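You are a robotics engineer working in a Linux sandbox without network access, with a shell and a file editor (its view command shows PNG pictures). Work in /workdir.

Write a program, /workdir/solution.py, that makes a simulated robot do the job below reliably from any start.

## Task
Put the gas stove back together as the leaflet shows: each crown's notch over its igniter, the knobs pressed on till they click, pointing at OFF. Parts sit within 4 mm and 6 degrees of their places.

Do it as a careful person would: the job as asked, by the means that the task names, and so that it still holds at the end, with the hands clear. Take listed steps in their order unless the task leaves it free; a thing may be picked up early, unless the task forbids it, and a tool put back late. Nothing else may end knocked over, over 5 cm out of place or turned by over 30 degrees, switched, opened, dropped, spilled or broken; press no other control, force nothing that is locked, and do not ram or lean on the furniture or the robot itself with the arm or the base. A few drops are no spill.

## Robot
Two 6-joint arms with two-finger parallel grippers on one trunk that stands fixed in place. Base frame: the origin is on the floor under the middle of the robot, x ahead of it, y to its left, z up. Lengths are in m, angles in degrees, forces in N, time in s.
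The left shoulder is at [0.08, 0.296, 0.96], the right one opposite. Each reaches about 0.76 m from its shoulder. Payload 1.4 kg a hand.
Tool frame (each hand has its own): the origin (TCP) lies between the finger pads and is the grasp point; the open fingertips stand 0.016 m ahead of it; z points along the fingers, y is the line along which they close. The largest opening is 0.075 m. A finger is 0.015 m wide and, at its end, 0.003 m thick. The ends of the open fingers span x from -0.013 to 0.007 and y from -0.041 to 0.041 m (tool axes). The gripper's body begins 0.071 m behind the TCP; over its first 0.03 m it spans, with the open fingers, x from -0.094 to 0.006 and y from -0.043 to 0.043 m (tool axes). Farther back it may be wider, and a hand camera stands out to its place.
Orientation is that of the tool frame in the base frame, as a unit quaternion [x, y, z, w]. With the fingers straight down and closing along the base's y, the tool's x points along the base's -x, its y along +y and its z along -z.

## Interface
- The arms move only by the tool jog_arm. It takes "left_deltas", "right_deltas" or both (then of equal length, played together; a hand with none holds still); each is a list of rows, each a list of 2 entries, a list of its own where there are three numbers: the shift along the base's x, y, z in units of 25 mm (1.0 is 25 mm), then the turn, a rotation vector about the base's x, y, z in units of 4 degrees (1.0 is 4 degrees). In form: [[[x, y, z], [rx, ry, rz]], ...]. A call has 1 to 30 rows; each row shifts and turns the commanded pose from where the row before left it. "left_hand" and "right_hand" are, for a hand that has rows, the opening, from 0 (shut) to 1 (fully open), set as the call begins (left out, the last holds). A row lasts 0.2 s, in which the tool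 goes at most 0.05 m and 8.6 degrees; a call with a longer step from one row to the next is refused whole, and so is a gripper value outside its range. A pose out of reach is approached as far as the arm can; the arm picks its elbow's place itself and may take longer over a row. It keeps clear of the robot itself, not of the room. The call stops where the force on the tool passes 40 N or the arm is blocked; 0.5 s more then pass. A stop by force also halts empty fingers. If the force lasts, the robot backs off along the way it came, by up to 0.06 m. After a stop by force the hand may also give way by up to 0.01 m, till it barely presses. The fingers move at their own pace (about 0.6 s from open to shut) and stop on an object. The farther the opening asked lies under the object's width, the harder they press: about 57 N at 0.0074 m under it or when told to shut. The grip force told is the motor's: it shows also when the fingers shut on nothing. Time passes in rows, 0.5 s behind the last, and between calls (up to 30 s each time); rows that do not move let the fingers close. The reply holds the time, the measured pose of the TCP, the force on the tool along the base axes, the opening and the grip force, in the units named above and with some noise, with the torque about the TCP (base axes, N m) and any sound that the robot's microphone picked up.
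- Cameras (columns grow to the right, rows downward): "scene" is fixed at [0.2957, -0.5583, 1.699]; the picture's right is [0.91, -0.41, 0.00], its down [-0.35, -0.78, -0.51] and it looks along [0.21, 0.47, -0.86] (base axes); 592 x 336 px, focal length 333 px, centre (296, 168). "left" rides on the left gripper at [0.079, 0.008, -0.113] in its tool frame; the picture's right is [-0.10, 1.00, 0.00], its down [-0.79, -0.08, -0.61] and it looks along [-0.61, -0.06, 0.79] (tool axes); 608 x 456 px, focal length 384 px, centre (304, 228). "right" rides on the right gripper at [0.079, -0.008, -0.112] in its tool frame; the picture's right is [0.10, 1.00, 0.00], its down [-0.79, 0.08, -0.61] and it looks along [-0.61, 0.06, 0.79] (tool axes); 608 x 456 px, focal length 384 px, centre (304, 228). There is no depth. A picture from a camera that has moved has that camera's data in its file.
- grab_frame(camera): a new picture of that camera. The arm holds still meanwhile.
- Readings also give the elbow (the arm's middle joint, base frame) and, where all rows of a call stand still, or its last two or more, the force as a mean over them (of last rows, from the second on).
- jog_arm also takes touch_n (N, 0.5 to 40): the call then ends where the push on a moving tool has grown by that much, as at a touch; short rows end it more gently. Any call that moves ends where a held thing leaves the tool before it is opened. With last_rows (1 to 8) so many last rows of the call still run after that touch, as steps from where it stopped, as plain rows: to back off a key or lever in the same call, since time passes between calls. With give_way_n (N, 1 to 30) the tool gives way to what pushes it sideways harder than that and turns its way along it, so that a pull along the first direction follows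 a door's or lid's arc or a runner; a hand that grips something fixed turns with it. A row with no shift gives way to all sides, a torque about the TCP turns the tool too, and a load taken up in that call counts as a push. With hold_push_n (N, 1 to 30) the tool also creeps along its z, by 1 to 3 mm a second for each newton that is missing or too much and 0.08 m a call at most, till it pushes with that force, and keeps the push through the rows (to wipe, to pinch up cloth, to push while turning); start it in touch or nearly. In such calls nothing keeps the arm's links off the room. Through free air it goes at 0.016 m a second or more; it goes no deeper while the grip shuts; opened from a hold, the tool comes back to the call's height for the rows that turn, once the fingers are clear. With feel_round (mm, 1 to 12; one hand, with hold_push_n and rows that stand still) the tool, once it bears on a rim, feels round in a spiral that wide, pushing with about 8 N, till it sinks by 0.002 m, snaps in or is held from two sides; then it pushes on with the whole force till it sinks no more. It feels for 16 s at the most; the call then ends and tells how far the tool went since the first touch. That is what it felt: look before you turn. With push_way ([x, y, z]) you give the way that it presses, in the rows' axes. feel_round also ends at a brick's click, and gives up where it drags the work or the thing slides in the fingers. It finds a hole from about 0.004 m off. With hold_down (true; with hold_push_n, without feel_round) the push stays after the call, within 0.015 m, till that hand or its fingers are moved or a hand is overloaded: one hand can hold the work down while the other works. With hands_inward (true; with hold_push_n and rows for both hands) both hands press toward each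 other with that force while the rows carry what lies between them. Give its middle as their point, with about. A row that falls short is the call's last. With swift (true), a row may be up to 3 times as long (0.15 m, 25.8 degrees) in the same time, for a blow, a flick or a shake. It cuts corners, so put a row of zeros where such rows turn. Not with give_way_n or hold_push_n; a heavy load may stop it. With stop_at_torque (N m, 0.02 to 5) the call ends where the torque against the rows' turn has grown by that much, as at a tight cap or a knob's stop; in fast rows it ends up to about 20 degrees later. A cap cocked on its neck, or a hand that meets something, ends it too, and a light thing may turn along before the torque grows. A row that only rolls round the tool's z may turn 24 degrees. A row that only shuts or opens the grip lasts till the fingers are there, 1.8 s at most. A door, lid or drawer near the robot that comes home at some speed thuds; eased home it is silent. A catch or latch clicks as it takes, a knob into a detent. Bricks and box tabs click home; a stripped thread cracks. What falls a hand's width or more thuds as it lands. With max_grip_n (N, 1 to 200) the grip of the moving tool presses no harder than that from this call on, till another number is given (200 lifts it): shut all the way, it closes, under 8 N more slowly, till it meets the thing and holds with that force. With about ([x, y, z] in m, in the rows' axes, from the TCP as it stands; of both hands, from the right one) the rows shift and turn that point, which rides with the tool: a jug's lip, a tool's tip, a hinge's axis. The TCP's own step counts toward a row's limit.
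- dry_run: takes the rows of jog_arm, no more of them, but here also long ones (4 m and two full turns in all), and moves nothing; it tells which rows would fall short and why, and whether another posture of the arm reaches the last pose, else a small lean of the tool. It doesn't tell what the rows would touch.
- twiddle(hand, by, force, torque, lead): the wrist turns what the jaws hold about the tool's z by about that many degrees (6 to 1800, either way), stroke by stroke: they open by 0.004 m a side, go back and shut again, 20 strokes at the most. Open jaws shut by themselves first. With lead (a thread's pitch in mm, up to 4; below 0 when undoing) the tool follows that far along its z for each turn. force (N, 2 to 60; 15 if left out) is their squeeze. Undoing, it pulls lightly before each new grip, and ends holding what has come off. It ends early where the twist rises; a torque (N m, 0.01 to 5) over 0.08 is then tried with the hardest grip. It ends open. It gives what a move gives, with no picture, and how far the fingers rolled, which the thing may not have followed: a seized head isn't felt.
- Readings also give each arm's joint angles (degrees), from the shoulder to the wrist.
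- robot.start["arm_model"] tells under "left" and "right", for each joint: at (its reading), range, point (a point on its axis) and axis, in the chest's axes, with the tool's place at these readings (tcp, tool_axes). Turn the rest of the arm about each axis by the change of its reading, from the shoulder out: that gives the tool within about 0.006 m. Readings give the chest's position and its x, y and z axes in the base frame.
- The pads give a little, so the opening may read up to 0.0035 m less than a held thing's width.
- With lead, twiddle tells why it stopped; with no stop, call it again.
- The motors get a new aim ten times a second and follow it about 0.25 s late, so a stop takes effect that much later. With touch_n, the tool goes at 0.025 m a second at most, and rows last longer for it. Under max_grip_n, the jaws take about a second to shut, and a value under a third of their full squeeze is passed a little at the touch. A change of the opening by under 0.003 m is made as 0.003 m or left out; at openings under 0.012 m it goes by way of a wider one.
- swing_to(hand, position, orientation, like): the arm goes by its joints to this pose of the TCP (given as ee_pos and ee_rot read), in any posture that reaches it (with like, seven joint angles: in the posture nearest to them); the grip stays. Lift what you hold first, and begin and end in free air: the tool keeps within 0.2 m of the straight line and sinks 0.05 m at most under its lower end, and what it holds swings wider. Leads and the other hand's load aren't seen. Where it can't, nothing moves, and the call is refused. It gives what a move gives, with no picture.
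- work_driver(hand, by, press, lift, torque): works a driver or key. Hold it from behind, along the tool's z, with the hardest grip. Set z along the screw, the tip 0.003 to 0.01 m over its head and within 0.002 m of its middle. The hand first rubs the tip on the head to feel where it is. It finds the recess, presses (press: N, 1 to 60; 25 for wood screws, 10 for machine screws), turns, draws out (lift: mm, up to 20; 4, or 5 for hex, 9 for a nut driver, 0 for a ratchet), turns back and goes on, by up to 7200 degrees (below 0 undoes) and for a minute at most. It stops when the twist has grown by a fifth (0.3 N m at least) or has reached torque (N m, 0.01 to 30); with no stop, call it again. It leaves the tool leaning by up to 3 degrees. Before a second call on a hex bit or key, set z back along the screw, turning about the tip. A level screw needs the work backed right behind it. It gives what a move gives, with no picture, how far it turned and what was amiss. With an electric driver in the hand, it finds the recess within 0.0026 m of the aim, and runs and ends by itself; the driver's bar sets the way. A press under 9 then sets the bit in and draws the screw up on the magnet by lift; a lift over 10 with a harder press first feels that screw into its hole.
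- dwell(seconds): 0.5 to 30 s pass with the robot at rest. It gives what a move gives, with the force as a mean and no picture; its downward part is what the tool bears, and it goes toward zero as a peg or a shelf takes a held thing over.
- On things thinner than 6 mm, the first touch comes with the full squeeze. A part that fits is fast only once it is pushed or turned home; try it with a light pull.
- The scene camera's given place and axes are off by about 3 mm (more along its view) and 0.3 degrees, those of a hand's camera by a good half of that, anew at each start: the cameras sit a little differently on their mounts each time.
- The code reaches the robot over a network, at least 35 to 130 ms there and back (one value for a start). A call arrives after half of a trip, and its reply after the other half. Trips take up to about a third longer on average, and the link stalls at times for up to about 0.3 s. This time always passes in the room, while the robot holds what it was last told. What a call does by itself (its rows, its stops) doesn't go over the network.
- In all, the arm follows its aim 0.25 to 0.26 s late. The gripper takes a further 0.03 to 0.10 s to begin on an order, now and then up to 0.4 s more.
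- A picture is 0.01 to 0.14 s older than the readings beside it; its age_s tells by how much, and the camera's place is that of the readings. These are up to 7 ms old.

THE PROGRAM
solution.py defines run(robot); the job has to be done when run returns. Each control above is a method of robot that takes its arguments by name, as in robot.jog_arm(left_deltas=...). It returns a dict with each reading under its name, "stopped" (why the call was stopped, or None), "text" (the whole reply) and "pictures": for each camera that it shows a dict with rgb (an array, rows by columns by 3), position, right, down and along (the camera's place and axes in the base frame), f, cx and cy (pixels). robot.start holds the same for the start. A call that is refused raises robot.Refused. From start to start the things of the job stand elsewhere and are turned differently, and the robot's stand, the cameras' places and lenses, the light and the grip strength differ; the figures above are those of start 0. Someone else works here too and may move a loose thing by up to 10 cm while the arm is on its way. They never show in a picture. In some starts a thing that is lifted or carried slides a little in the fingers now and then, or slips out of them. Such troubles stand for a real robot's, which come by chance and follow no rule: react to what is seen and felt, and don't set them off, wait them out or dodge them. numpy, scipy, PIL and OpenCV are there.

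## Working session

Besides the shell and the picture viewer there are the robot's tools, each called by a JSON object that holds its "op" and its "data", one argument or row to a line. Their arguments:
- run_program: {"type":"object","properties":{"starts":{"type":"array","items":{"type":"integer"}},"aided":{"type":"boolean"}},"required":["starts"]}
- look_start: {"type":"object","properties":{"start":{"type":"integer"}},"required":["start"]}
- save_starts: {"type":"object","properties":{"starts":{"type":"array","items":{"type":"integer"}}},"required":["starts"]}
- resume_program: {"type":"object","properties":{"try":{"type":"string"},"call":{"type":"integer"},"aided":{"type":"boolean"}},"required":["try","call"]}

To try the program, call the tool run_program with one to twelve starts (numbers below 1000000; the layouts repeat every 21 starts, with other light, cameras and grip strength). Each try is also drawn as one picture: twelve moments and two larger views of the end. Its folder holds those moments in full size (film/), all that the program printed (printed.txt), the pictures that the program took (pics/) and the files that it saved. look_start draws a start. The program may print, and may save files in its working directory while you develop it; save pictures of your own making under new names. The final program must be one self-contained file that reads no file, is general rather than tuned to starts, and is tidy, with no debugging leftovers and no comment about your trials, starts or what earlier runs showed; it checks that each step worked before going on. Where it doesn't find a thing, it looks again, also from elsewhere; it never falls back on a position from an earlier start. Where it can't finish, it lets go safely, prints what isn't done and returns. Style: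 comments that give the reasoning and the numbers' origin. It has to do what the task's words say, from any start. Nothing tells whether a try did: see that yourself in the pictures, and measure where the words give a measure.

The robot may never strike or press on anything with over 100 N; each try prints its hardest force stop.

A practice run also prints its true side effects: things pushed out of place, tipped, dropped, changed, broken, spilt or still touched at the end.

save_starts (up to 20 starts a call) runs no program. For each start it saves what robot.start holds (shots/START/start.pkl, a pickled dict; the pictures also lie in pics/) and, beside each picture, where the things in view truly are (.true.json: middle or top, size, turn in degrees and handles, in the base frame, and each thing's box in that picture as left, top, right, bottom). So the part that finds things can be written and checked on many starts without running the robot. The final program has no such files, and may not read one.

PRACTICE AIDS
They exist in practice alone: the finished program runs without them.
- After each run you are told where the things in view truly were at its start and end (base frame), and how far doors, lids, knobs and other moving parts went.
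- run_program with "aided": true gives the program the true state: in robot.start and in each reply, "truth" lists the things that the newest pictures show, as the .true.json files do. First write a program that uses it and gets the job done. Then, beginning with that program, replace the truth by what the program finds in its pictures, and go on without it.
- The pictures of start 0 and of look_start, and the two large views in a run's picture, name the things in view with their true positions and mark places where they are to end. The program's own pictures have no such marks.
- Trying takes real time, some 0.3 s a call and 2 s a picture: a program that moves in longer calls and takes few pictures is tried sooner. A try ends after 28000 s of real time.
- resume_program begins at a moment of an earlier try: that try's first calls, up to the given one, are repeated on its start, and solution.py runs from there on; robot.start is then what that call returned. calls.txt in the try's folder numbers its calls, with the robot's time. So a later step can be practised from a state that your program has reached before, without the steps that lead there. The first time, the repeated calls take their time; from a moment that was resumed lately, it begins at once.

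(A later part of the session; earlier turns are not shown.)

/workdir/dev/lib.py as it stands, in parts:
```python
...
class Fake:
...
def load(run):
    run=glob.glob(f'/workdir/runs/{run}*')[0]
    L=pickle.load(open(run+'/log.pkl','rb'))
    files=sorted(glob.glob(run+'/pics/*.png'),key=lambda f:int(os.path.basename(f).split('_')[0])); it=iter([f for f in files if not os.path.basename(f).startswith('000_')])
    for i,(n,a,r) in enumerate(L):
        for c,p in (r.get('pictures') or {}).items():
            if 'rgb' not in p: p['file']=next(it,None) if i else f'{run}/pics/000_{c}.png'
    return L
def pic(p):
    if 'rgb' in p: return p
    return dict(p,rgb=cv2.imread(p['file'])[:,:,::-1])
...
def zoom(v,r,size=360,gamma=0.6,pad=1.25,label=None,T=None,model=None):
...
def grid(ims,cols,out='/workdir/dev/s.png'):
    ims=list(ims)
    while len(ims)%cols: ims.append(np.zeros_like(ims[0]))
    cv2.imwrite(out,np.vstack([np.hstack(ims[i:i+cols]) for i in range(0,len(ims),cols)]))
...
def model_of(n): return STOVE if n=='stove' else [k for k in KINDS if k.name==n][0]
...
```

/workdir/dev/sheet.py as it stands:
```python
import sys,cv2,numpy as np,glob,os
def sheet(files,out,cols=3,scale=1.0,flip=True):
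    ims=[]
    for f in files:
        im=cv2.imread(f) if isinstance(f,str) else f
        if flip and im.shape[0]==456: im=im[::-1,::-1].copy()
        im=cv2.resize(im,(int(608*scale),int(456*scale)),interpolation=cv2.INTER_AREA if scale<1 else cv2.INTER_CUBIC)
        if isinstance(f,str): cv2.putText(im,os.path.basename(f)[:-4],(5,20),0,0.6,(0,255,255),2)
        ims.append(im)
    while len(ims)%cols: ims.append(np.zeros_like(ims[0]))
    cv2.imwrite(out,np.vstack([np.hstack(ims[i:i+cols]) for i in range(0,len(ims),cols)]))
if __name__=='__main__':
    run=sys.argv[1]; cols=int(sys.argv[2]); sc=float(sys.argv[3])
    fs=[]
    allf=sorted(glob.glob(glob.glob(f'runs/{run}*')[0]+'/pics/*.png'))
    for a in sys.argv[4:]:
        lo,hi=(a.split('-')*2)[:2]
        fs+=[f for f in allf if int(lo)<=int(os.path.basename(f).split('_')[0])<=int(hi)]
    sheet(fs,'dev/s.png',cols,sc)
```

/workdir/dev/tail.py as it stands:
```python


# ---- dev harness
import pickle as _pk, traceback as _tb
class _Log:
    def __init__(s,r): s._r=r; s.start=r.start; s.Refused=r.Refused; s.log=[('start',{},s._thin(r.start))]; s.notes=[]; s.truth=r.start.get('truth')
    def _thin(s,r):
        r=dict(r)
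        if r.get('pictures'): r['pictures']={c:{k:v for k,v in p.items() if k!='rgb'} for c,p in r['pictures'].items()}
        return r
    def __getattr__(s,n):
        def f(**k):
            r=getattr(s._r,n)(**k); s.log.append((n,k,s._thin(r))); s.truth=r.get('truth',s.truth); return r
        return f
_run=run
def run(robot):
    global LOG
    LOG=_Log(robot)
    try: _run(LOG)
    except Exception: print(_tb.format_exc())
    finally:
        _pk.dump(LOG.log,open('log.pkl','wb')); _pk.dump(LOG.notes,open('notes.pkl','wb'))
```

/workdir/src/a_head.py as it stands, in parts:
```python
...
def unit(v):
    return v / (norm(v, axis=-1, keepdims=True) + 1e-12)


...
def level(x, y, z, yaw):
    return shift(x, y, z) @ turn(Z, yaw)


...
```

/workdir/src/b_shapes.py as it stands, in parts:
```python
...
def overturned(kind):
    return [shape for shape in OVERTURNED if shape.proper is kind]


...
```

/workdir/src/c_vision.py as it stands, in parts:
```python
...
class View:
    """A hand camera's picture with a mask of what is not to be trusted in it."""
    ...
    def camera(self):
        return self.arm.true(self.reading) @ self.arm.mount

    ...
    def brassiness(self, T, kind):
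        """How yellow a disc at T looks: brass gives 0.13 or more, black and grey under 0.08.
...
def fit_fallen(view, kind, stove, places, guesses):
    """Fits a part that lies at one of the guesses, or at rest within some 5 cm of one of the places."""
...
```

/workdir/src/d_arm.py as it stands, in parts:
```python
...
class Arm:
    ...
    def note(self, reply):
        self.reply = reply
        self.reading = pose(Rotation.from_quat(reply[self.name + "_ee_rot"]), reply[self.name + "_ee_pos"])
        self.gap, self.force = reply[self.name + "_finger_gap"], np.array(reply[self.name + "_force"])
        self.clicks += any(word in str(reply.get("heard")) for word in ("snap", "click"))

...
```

```bash
cd /workdir; for s in 2 10 4; do echo "=== $s"; grep -E "== mount|FLIP|DROP|TIP|   as |stub|!!|set down" runs/027_start$s/trace.txt | grep -v support | cut -c1-170; done
```

```text
=== 2
[44] == mount large crown 0
[64] set down (394.4 76.5 745.2 | 0.0 0.0 -57.7)
[125] == mount medium crown 2
[170] == mount small crown 1
[187] set down (398.4 -319.6 745.2 | -0.0 -0.0 -177.7)
[249] == mount large cap 0
[272]   stub False el 27
[273]   DROP large cap 7 28 (410.6 -5.3 803.6 | -1.1 -0.1 4.0)
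[283]    as upright truth [([408, -11, 746], -56.0, 'tilt', 0)]
[298]   stub False el 29
[319] == mount medium cap 2
[342]   stub False el 27
[343]   DROP medium cap 8 24 (444.5 -100.2 821.5 | -0.1 -0.2 -2.2)
[353]    as upright truth [([437, -108, 746], -85.0, 'tilt', 0)]
[368]   stub False el 28
[393] == mount small cap 1
[411]   stub False el 19
[412]   DROP small cap 12 41 (537.9 -412.6 844.7 | -1.1 -1.0 3.5)
[422]    as upright truth [([525, -425, 746], -12.0, 'tilt', 0)]
[442]   stub False el 19
[636] == mount knob 0
[655]   DROP knob 23 42 (473.0 274.4 823.7 | -0.9 1.3 -125.0)
[665]    as overturned 126 truth [([373, 148, 751], 1.0, 'tilt', 0), ([343, -250, 751], -37.0, 'tilt', 0), ([493, 273, 752], -43.0, 'tilt', 126)]
[685] set down (395.5 77.8 745.2 | 0.0 0.0 102.3)
[701]    as overturned 126 truth [([373, 148, 751], 1.0, 'tilt', 0), ([343, -250, 751], -37.0, 'tilt', 0), ([397, 69, 752], -66.0, 'tilt', 126)]
[727] TIP (400.1 -304.4 767.3 | 66.9 58.5 -79.8) q [-30.  52. 103.  46. -42.  62.]
[747]    as overturned 180 truth [([373, 148, 751], 1.0, 'tilt', 0), ([343, -250, 751], -37.0, 'tilt', 0), ([392, -343, 751], -118.0, 'tilt', 0)]
[759]    as upright truth [([373, 148, 751], 1.0, 'tilt', 0), ([343, -250, 751], -37.0, 'tilt', 0), ([392, -343, 751], -118.0, 'tilt', 0)]
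[773] set down (384.1 30.1 745.2 | -0.0 -0.0 -117.7)
[839] == mount knob 2
[859]   DROP knob 6 26 (360.0 -236.3 788.1 | 0.5 -0.6 -40.5)
[871]    as upright truth [([361, -233, 751], -42.0, 'tilt', 0), ([506, 112, 812], -89.0, 'tilt', 0)]
[920] == mount knob 1
[946]   DROP knob 10 43 (376.3 133.4 818.6 | 1.3 -0.1 -3.7)
[959]    as upright truth [([362, 91, 751], -58.0, 'tilt', 0), ([510, -158, 812], -89.0, 'tilt', 0), ([506, 112, 812], -89.0, 'tilt', 0)]
=== 10
[44] == mount large crown 0
[85] == mount medium crown 2
[134] == mount small crown 1
[136]   FLIP small crown
[153] TIP (431.8 -307.4 813.4 | 16.4 -128.7 83.8) q [-31.  60.  93.  58. -62.  56.]
[170]    as overturned 180 truth []
[189] TIP (431.8 -307.4 813.4 | 110.5 24.1 -36.8) q [-30.  57.  96.  55. -61.  59.]
[212]    as upright truth [([428, -351, 754], -154.0, 'tilt', 42)]
[226]    as upright truth [([428, -351, 754], -154.0, 'tilt', 42)]
[283] == mount large crown 0
[299]    as upright truth [([676, 78, 805], -82.0, 'tilt', 0)]
[347] == mount large cap 0
[369]   stub False el 12
[370]   DROP large cap 11 34 (494.3 -46.9 833.1 | -0.3 -0.3 7.4)
[380]    as upright truth [([494, -49, 746], -106.0, 'tilt', 0)]
[380] !! GAVE UP the large cap is out of reach
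[380] == mount medium cap 2
[402]   stub False el 12
[403]   DROP medium cap 10 25 (516.6 -204.3 824.6 | -0.2 -0.1 -3.6)
[415]    as upright truth [([521, -208, 746], 74.0, 'tilt', 0)]
[439]   stub False el 13
[467] == mount small cap 1
[487]   stub False el 12
[488]   DROP small cap 14 40 (557.3 -432.3 831.7 | -1.0 0.5 8.1)
[498]    as upright truth [([551, -434, 746], -164.0, 'tilt', 0)]
[514]   stub False el 13
[678] set down (427.0 224.9 743.7 | 0.0 0.0 94.6)
[755] == mount knob 0
[778]   DROP knob 16 41 (433.4 -130.1 815.8 | 0.4 0.2 -23.4)
[788]    as overturned 95 truth [([390, 119, 751], 175.0, 'tilt', 0), ([434, -134, 758], -24.0, 'tilt', 94), ([511, 441, 751], 41.0, 'tilt', 0)]
[803] TIP (425.1 -318.6 765.6 | 72.0 54.8 -85.8) q [-30.  49. 104.  39. -40.  71.]
[822]    as upright truth [([390, 119, 751], 175.0, 'tilt', 0), ([418, -346, 751], 157.0, 'tilt', 0), ([511, 441, 751], 41.0, 'tilt', 0)]
[838] set down (454.9 -124.0 743.7 | -0.0 -0.0 -175.4)
[905] == mount knob 2
[928] set down (442.9 25.6 743.7 | 0.0 0.0 -5.4)
[965]   DROP knob 13 37 (465.5 -37.1 795.9 | 0.8 -0.0 -25.4)
[977]    as upright truth [([390, 119, 751], 175.0, 'tilt', 0), ([567, 69, 812], -86.0, 'tilt', 0), ([412, -28, 752], 135.0, 'tilt', 126)]
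[997] set down (442.9 25.6 743.7 | 0.0 0.0 -45.4)
[1068] == mount knob 1
[1083]    as overturned 126 truth [([586, -200, 812], -86.0, 'tilt', 0), ([567, 69, 812], -86.0, 'tilt', 0), ([412, -28, 752], 135.0, 'tilt', 126)]
[1100] TIP (423.1 -329.9 765.9 | 72.0 54.8 -85.8) q [-32.  52. 101.  43. -43.  68.]
[1102]   DROP knob 46 113 (408.8 -174.5 780.7 | -9.6 24.2 52.1)
[1112]    as overturned 126 truth [([586, -200, 812], -86.0, 'tilt', 0), ([567, 69, 812], -86.0, 'tilt', 0), ([384, -211, 752], 47.0, 'tilt', 126)]
[1131] set down (405.1 -21.2 743.7 | -0.0 -0.0 -95.4)
[1146]    as overturned 126 truth [([586, -200, 812], -86.0, 'tilt', 0), ([567, 69, 812], -86.0, 'tilt', 0), ([405, -16, 752], 86.0, 'tilt', 126)]
[1165] TIP (424.2 258.9 765.9 | -64.9 59.9 77.3) q [ 21.  53. 100.  44.  44. -67.]
[1187]    as overturned 180 truth [([586, -200, 812], -86.0, 'tilt', 0), ([567, 69, 812], -86.0, 'tilt', 0), ([430, 298, 751], 95.0, 'tilt', 0)]
[1199]    as overturned 180 truth [([586, -200, 812], -86.0, 'tilt', 0), ([567, 69, 812], -86.0, 'tilt', 0), ([430, 298, 751], 95.0, 'tilt', 0)]
[1222]    as overturned 180 truth [([586, -200, 812], -86.0, 'tilt', 0), ([567, 69, 812], -86.0, 'tilt', 0), ([433, 302, 751], 119.0, 'tilt', 0)]
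[1245]    as overturned 180 truth [([586, -200, 812], -86.0, 'tilt', 0), ([567, 69, 812], -86.0, 'tilt', 0), ([447, 297, 751], 66.0, 'tilt', 0)]
[1255]    as upright truth [([586, -200, 812], -86.0, 'tilt', 0), ([567, 69, 812], -86.0, 'tilt', 0), ([447, 297, 751], 66.0, 'tilt', 0)]
[1270] set down (438.9 75.4 743.7 | 0.0 0.0 -5.4)
=== 4
[46] == mount large crown 0
[88] == mount medium crown 2
[139] == mount small crown 1
[141]   FLIP small crown
[160] TIP (369.7 -392.7 818.5 | -60.7 -129.3 99.6) q [-50.  54. 105.  57. -59.  50.]
[178]    as overturned 180 truth []
[196] TIP (369.7 -392.7 818.5 | -47.7 -130.2 95.6) q [-50.  53. 106.  56. -58.  51.]
[213]    as upright truth [([377, -422, 753], -27.0, 'tilt', 42)]
[223]    as upright truth [([377, -422, 753], -27.0, 'tilt', 42)]
[239] set down (461.3 -404.5 748.8 | 0.0 0.0 -70.3)
[303] == mount large cap 0
[324]   stub False el 28
[325]   DROP large cap 14 32 (458.0 -1.2 830.3 | -0.3 -0.4 17.9)
[342]    as upright truth [([417, -2, 747], 9.0, 'tilt', 180)]
[361]    as upright truth [([417, -2, 747], 9.0, 'tilt', 180)]
[400]    as upright truth [([417, -2, 747], 9.0, 'tilt', 180)]
[406]    as upright truth []
[450]   stub True el 29
[488]    as upright truth [([420, -6, 747], 11.0, 'tilt', 180)]
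[492]   !! reach
[504]    as upright truth [([420, -6, 747], 11.0, 'tilt', 180)]
[522]    as upright truth [([420, -6, 747], 11.0, 'tilt', 180)]
[565]   stub True el 28
[599]    as upright truth [([459, 26, 747], -2.0, 'tilt', 180)]
[599] !! GAVE UP the large cap is out of reach
[599] == mount medium cap 2
[640]   stub False el 32
[641]   DROP medium cap 14 26 (504.6 -261.5 830.3 | -0.3 -0.0 12.3)
[658]    as upright truth [([514, -300, 747], -118.0, 'tilt', 180)]
[667]    as upright truth [([514, -300, 747], -118.0, 'tilt', 180)]
[672]    as upright truth [([514, -300, 747], -118.0, 'tilt', 180)]
[694]   stub True el 27
[722] TIP (373.1 -335.4 817.9 | -110.4 9.9 19.9) q [ 27.  50. 110.  52.  58. -52.]
[739]    as upright truth [([371, -283, 746], 106.0, 'tilt', 0)]
[756]   stub False el 33
[778] == mount small cap 1
[798]   stub False el 23
[799]   DROP small cap 16 44 (511.3 -444.1 851.3 | -1.2 0.2 14.6)
[811]    as upright truth []
[828]   stub True el 23
[856] TIP (373.1 -335.4 817.9 | -73.3 105.2 81.3) q [ 28.  52. 110.  53.  59. -51.]
[875]    as upright truth [([374, -314, 746], 143.0, 'tilt', 0)]
[892]   stub False el 23
[1066] == mount knob 0
[1087]   DROP knob 12 37 (381.7 205.4 804.8 | -0.6 0.7 -154.6)
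[1099]    as upright truth [([389, 224, 751], -147.0, 'tilt', 0), ([454, 368, 751], 97.0, 'tilt', 0)]
[1148] == mount knob 2
[1169]   DROP knob 11 24 (351.0 -197.4 812.1 | 0.2 0.2 -102.3)
[1179]    as upright truth [([507, 87, 812], -91.0, 'tilt', 0), ([359, -197, 751], -103.0, 'tilt', 0), ([454, 368, 751], 97.0, 'tilt', 0)]
[1227] == mount knob 1
[1246] set down (369.4 53.3 748.8 | 0.0 0.0 9.7)
[1279]   DROP knob 20 49 (359.7 -17.1 824.5 | -0.3 0.4 -17.0)
[1289]    as upright truth [([507, 87, 812], -91.0, 'tilt', 0), ([369, -24, 751], -16.0, 'tilt', 0)]
```

```bash
cd /workdir; awk '/^\[64[1-9]|^\[6[5-9][0-9]\]/' runs/027_start4/trace.txt | cut -c1-150 | head -40; echo; awk '/^\[11[6-9][0-9]\]/' runs/027_start10/trace.txt | cut -c1-150; cat > dev/d9.py <<'EOF'
exec(open('/workdir/dev/lib.py').read())
def some(run,idx):
    L=load(run); st=dict(L[0][2]); st['pictures']={c:pic(p) for c,p in st['pictures'].items()}; rb=Fake(st); arms={h:Arm(rb,h) for h in('left','right')}
    N=pickle.load(open(glob.glob(f'/workdir/runs/{run}*')[0]+'/notes.pkl','rb')); c=[n for n in N if n[0]=='cal'][-1]
    for h,(e,m) in c[2].items(): arms[h].errors=e; arms[h].mount=m
    for i,(n,a,r) in enumerate(L):
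        if 'left_ee_pos' in r:
            for A in arms.values(): A.note(r)
        if n=='grab_frame' and (idx is None or i in idx):
            h=a['camera']; v=View(pic(r['pictures'][h]),arms[h]); v.i=i; v.truth=r.get('truth'); v.S=c[1]; v.fits=[(model_of(n[2]),)+n[3:] for n in N if n[0]=='fit' and n[1]==i]; yield v
if __name__=='__main__' and len(sys.argv)==1:
    ims=[]
    for v in some('027_start4',(333,392,394,396,480,486,471,588)):
        m,_,T,sh=v.fits[0]; m2=overturned(m)[0] if v.i in (471,588) else m
        print(v.i,'%.2f'%sh,'brass %.3f'%v.brassiness(T,m2),'el %.0f'%np.degrees(np.arcsin(unit(inv(T)[:3,3])[2]))); ims.append(zoom(v,None,200,T=T,model=m2,label=str(v.i)))
    for v in some('027_start10',(1183,1185,1187,1197,1199,1220,1222,378,380)):
        if not v.fits: continue
        m,_,T,sh=v.fits[0]; W=v.camera@T; f=fit_fallen(v,m,v.S,[level(*W[:2,3],v.S[2,3]-.057,0)],[]); print(v.i,'%.2f'%sh,'upright %.2f clar %.2f'%(f.share,f.clarity)); ims.append(zoom(v,None,200,T=f.T,model=m,label=str(v.i)))
    grid(ims,8)
EOF
OMP_NUM_THREADS=1 timeout 280 python3 dev/d9.py
```

```text
[641]   DROP medium cap 14 26 (504.6 -261.5 830.3 | -0.3 -0.0 12.3)
[643] put back False
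[645]   rise (-0.7 0.2 33.0 | -0.2 0.8 -0.0)
[649]   fallen fit 0.57 0.87 clar 0.00  (734.3 -254.0 792.2 | 2.1 -4.0 3.1)
[651]   fallen fit 0.31 1.00 clar 0.00  (737.5 -258.6 793.0 | 6.9 -2.1 3.3)
[654]   fallen fit 0.49 1.00 clar 0.00  (668.1 -353.4 756.3 | 13.2 6.6 6.5)
[656]   fallen fit 0.62 1.00 clar 0.00  (825.2 -259.5 799.6 | 12.0 1.8 4.1)
[658]   fallen fit 0.59 0.74 clar 0.00  (829.7 -258.7 799.8 | 26.3 -8.0 1.4)
[658] fallen medium cap (545.7 -236.7 841.5 | 0.0 -1.8 15.0) -> None
[658]    as upright truth [([514, -300, 747], -118.0, 'tilt', 180)]
[665]   fallen fit 0.63 1.00 clar 0.00  (761.4 -772.0 756.2 | -2.1 1.8 -11.4)
[667]   fallen fit 0.75 1.00 clar 0.00  (760.6 -746.5 824.5 | 3.0 -5.4 -3.2)
[667] fallen medium cap (774.0 -732.5 748.8 | 0.0 0.0 -0.0) -> None
[667]    as upright truth [([514, -300, 747], -118.0, 'tilt', 180)]
[672]   fallen fit 0.57 1.00 clar 0.00  (883.1 -257.2 775.0 | 9.5 -4.6 8.9)
[672] fallen medium cap (892.9 -302.7 748.8 | 0.0 0.0 0.0) -> None
[672]    as upright truth [([514, -300, 747], -118.0, 'tilt', 180)]
[678] pick right lean 35 (505.7 -297.5 748.8 | 0.0 0.0 -6.4) clarity 0.00 cost 6 askew -0 q [ -7.  43.  97.  28. -33. -67.]
[681]   refit True 1.00 (-0.8 -0.4 -5.8 | -0.2 0.0 -0.0)
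[687]   lower 0.7 calls 6 (-0.0 0.1 0.7 | 0.0 -0.0 0.2) F [-1.5  1.   0.8]
[688]   refit True 0.95 (0.4 0.1 0.1 | -0.2 0.1 0.0)
[690]   lower -0.4 calls 2 (-0.1 -0.0 -0.4 | 0.1 0.2 -0.2) F [-1.4  0.3  0.6]
[693]   rise (-2.8 -0.1 25.1 | -0.0 0.5 -0.2)
[694]   refit True 0.88 (-0.9 0.2 -0.2 | -0.3 0.4 0.2)
[694] picked (-0.8 0.3 0.2 | -0.3 0.2 0.5) gap 0.05
[694]   stub True el 27
[694] put back True

[1161]   lower 0.1 calls 2 (0.4 -0.2 0.1 | -0.2 0.1 0.0) F [-0.8  0.5  1.2]
[1164]   rise (-2.3 1.4 23.3 | 0.3 0.5 -0.1)
[1165]   refit True 0.96 (1.0 0.5 0.8 | 0.1 -1.2 0.1)
[1165] picked (0.7 0.5 0.6 | 0.1 -1.0 0.0) gap 0.0347
[1165] TIP (424.2 258.9 765.9 | -64.9 59.9 77.3) q [ 21.  53. 100.  44.  44. -67.]
[1176]   lower 0.2 calls 7 (-0.2 0.3 0.2 | -0.1 0.2 0.1) F [-0.5 -0.7 -0.2]
[1178]   rise (-0.3 0.0 35.2 | -0.1 0.3 0.1)
[1181]   fallen fit 0.92 1.00 clar 0.00 over 180 (423.3 299.5 733.8 | 2.4 -4.1 51.3)
[1183]   fallen fit 0.78 1.00 clar 2.08  (425.6 300.2 739.5 | -0.1 0.1 96.8)
[1185]   fallen fit 0.82 1.00 clar 1.69  (426.0 300.3 738.5 | -9.8 -15.2 87.1)
[1187]   fallen fit 0.89 1.00 clar 0.00 over 180 (421.8 302.5 735.0 | 3.6 -1.5 -54.4)
[1187] fallen knob (424.1 259.2 766.2 | -64.9 60.1 77.5) -> (423.3 299.5 743.7 | 0.0 0.0 51.3)
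[1187]    as overturned 180 truth [([586, -200, 812], -86.0, 'tilt', 0), ([567, 69, 812], -86.0, 'tilt', 0), ([430, 298, 751], 95.0, 'tilt', 0)]
[1187] pick left lean 45 (423.3 299.5 743.7 | 0.0 0.0 51.3) clarity 0.00 cost 8 askew -0 q [  9.  23. 143. -24.  26.  29.]
[1189]   refit False 0.25 (-0.0 0.0 0.0 | 0.0 0.0 0.0)
[1189] put back False
[1191]   rise (-3.5 -0.9 32.6 | -0.0 0.3 -0.0)
[1195]   fallen fit 0.93 1.00 clar 0.00 over 180 (424.0 302.0 733.5 | 4.7 -4.7 -40.8)
[1197]   fallen fit 0.77 1.00 clar 2.08  (425.2 298.7 739.6 | 1.3 -1.1 92.2)
[1199]   fallen fit 0.89 1.00 clar 0.00 over 180 (423.2 299.5 732.2 | 0.8 -4.1 58.8)
[1199] fallen knob (423.3 299.5 743.7 | 0.0 0.0 51.3) -> (424.0 302.0 743.7 | 0.0 0.0 -40.9)
[1199]    as overturned 180 truth [([586, -200, 812], -86.0, 'tilt', 0), ([567, 69, 812], -86.0, 'tilt', 0), ([430, 298, 751], 95.0, 'tilt', 0)]
[1199] pick left lean 45 (424.0 302.0 743.7 | 0.0 0.0 -40.9) clarity 0.00 cost 8 askew 0 q [ -9.  23. 143. -24. -26. -29.]
333 0.66 brass 0.035 el 5
392 0.00 brass 0.141 el 68
394 0.00 brass 0.151 el 68
396 0.00 brass 0.159 el 67
471 0.80 brass 0.027 el 16
480 0.00 brass 0.146 el 68
486 1.00 brass 0.108 el 63
588 0.87 brass 0.030 el 17
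378 0.63 upright 0.61 clar 0.00
380 0.68 upright 0.68 clar 0.00
1183 0.78 upright 0.79 clar 2.27
1185 0.82 upright 0.82 clar 1.40
1187 0.89 upright 0.79 clar 1.75
1197 0.77 upright 0.78 clar 2.07
1199 0.89 upright 0.84 clar 1.39
1220 0.78 upright 0.70 clar 1.66
1222 0.97 upright 0.85 clar 0.15
```

View /workdir/dev/s.png

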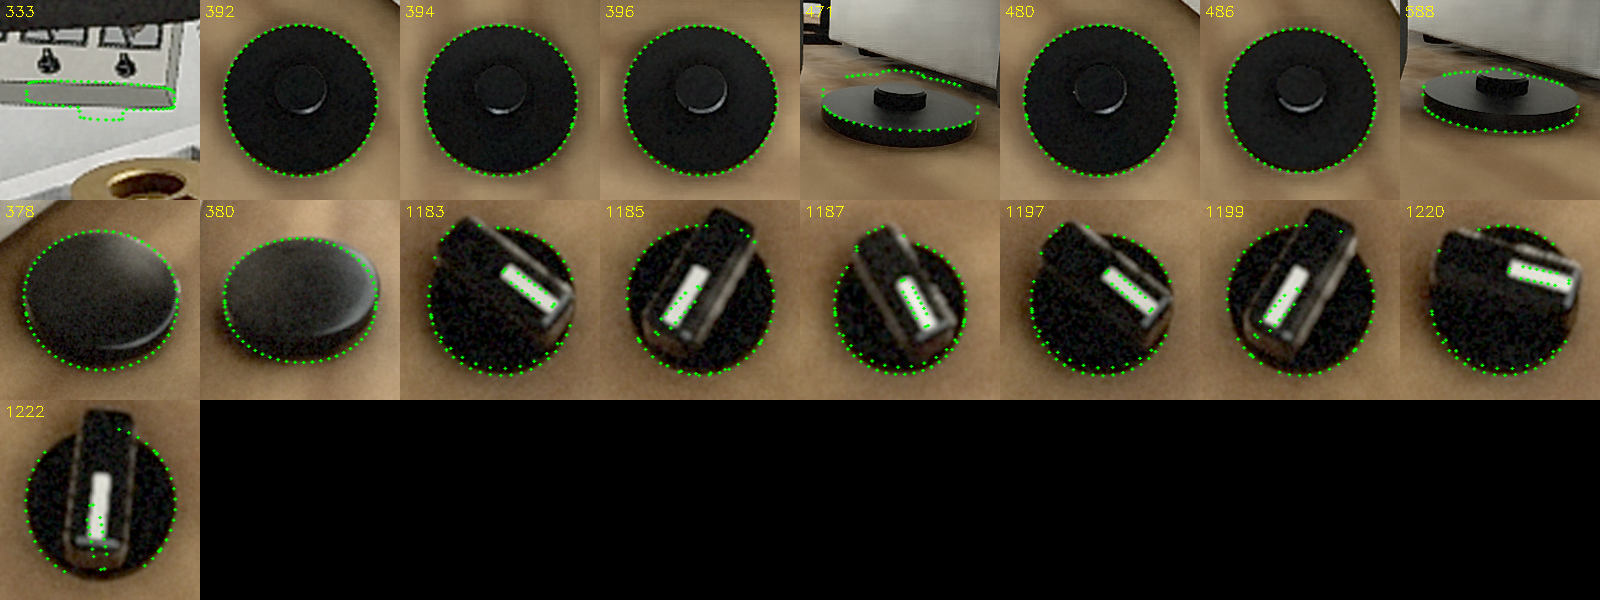

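```bash
cd /workdir; ls; ls dev src; wc -l src/*; cat dev/build.py; cat dev/sub.py
```

```text
dev
pics
runs
shots
solution.py
src
start0
dev:
G.pkl
askew.py
ba0.py
before_wrap.py
body.py
build.py
c1.py
c2.py
c3.py
c4.py
c5.py
c6.py
crop.py
d1.py
d2.py
d3.py
d4.py
d5.py
d6.py
d7.py
d8.py
d9.py
det_017_start0.pkl
det_017_start10.pkl
det_017_start3.pkl
det_017_start8.pkl
det_018_start13.pkl
det_018_start16.pkl
det_018_start19.pkl
det_018_start20.pkl
det_019_start15.pkl
det_019_start22.pkl
det_019_start23.pkl
det_019_start25.pkl
det_019_start26.pkl
det_019_start29.pkl
det_020_start15.pkl
det_020_start8.pkl
drop.py
drop2.py
ends
final_1.py
final_2.py
fing.py
fits.pkl
force.py
judge.py
kin.py
lay.png
lay.py
lib.py
m1.py
m2.py
moves.pkl
off.py
ov.py
ov.txt
ov0.png
ov18.png
ov2.py
ov9.png
p1.py
p1a.txt
p1b.txt
p1c.txt
p2.py
p3.py
rect.npy
s.png
s2.png
sCap.png
sCrown.png
sKnob.png
sSupport.png
sh2.py
sheet.py
show.py
src_017
src_019
src_before_recovery
src_before_turn
steps.py
stiff.py
sub.py
sum.py
t1.py
t2.py
t3.py
t4.py
t5.py
t6.py
t7.py
tail.py
trace.py
u1.py
u10.py
u11.py
u12.py
u13.py
u14.py
u15.py
u16.py
u17.py
u18.py
u19.py
u19b.py
u2.py
u20.py
u3.py
u4.py
u5.py
u6.py
u7.py
u8.py
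u9.py
v0.py
v1.py
v2.py
w1.py
w2.py
w3.py
w4.py
w5.py
w6.py
w7.py
w8.py
w9.py
x1.py
x1d.py
x2.py
x3.py
x4.py
xlib.py
y1.py
y1.txt
y2.py
y2a.txt
y2b.txt
y3.py
y4.py
y5.py
y6.py
y7.py
y8.py
y9.py
z1.py
z2.py
z3.py

src:
a_head.py
b_shapes.py
c_vision.py
d_arm.py
e_world.py
f_plan.py
g_job.py
  103 src/a_head.py
  347 src/b_shapes.py
  371 src/c_vision.py
  240 src/d_arm.py
   50 src/e_world.py
  190 src/f_plan.py
  500 src/g_job.py
 1801 total
import sys,glob
src=''.join(open(f).read() for f in sorted(glob.glob('/workdir/src/[a-y]_*.py')))
mode=sys.argv[1] if len(sys.argv)>1 else 'dev'
if mode=='final': out=src.rstrip()+'\n'
else: out=src+''.join(open(f).read() for f in sys.argv[2:])+open('/workdir/dev/tail.py').read()
compile(out,'s','exec'); open('/workdir/solution.py','w').write(out); print(len(out.splitlines()),'lines')
def sub(p,pairs):
    p='/workdir/'+p; s=open(p).read()
    for a,b in pairs:
        assert s.count(a)==1,(p,a,s.count(a))
        s=s.replace(a,b)
    open(p,'w').write(s)
```

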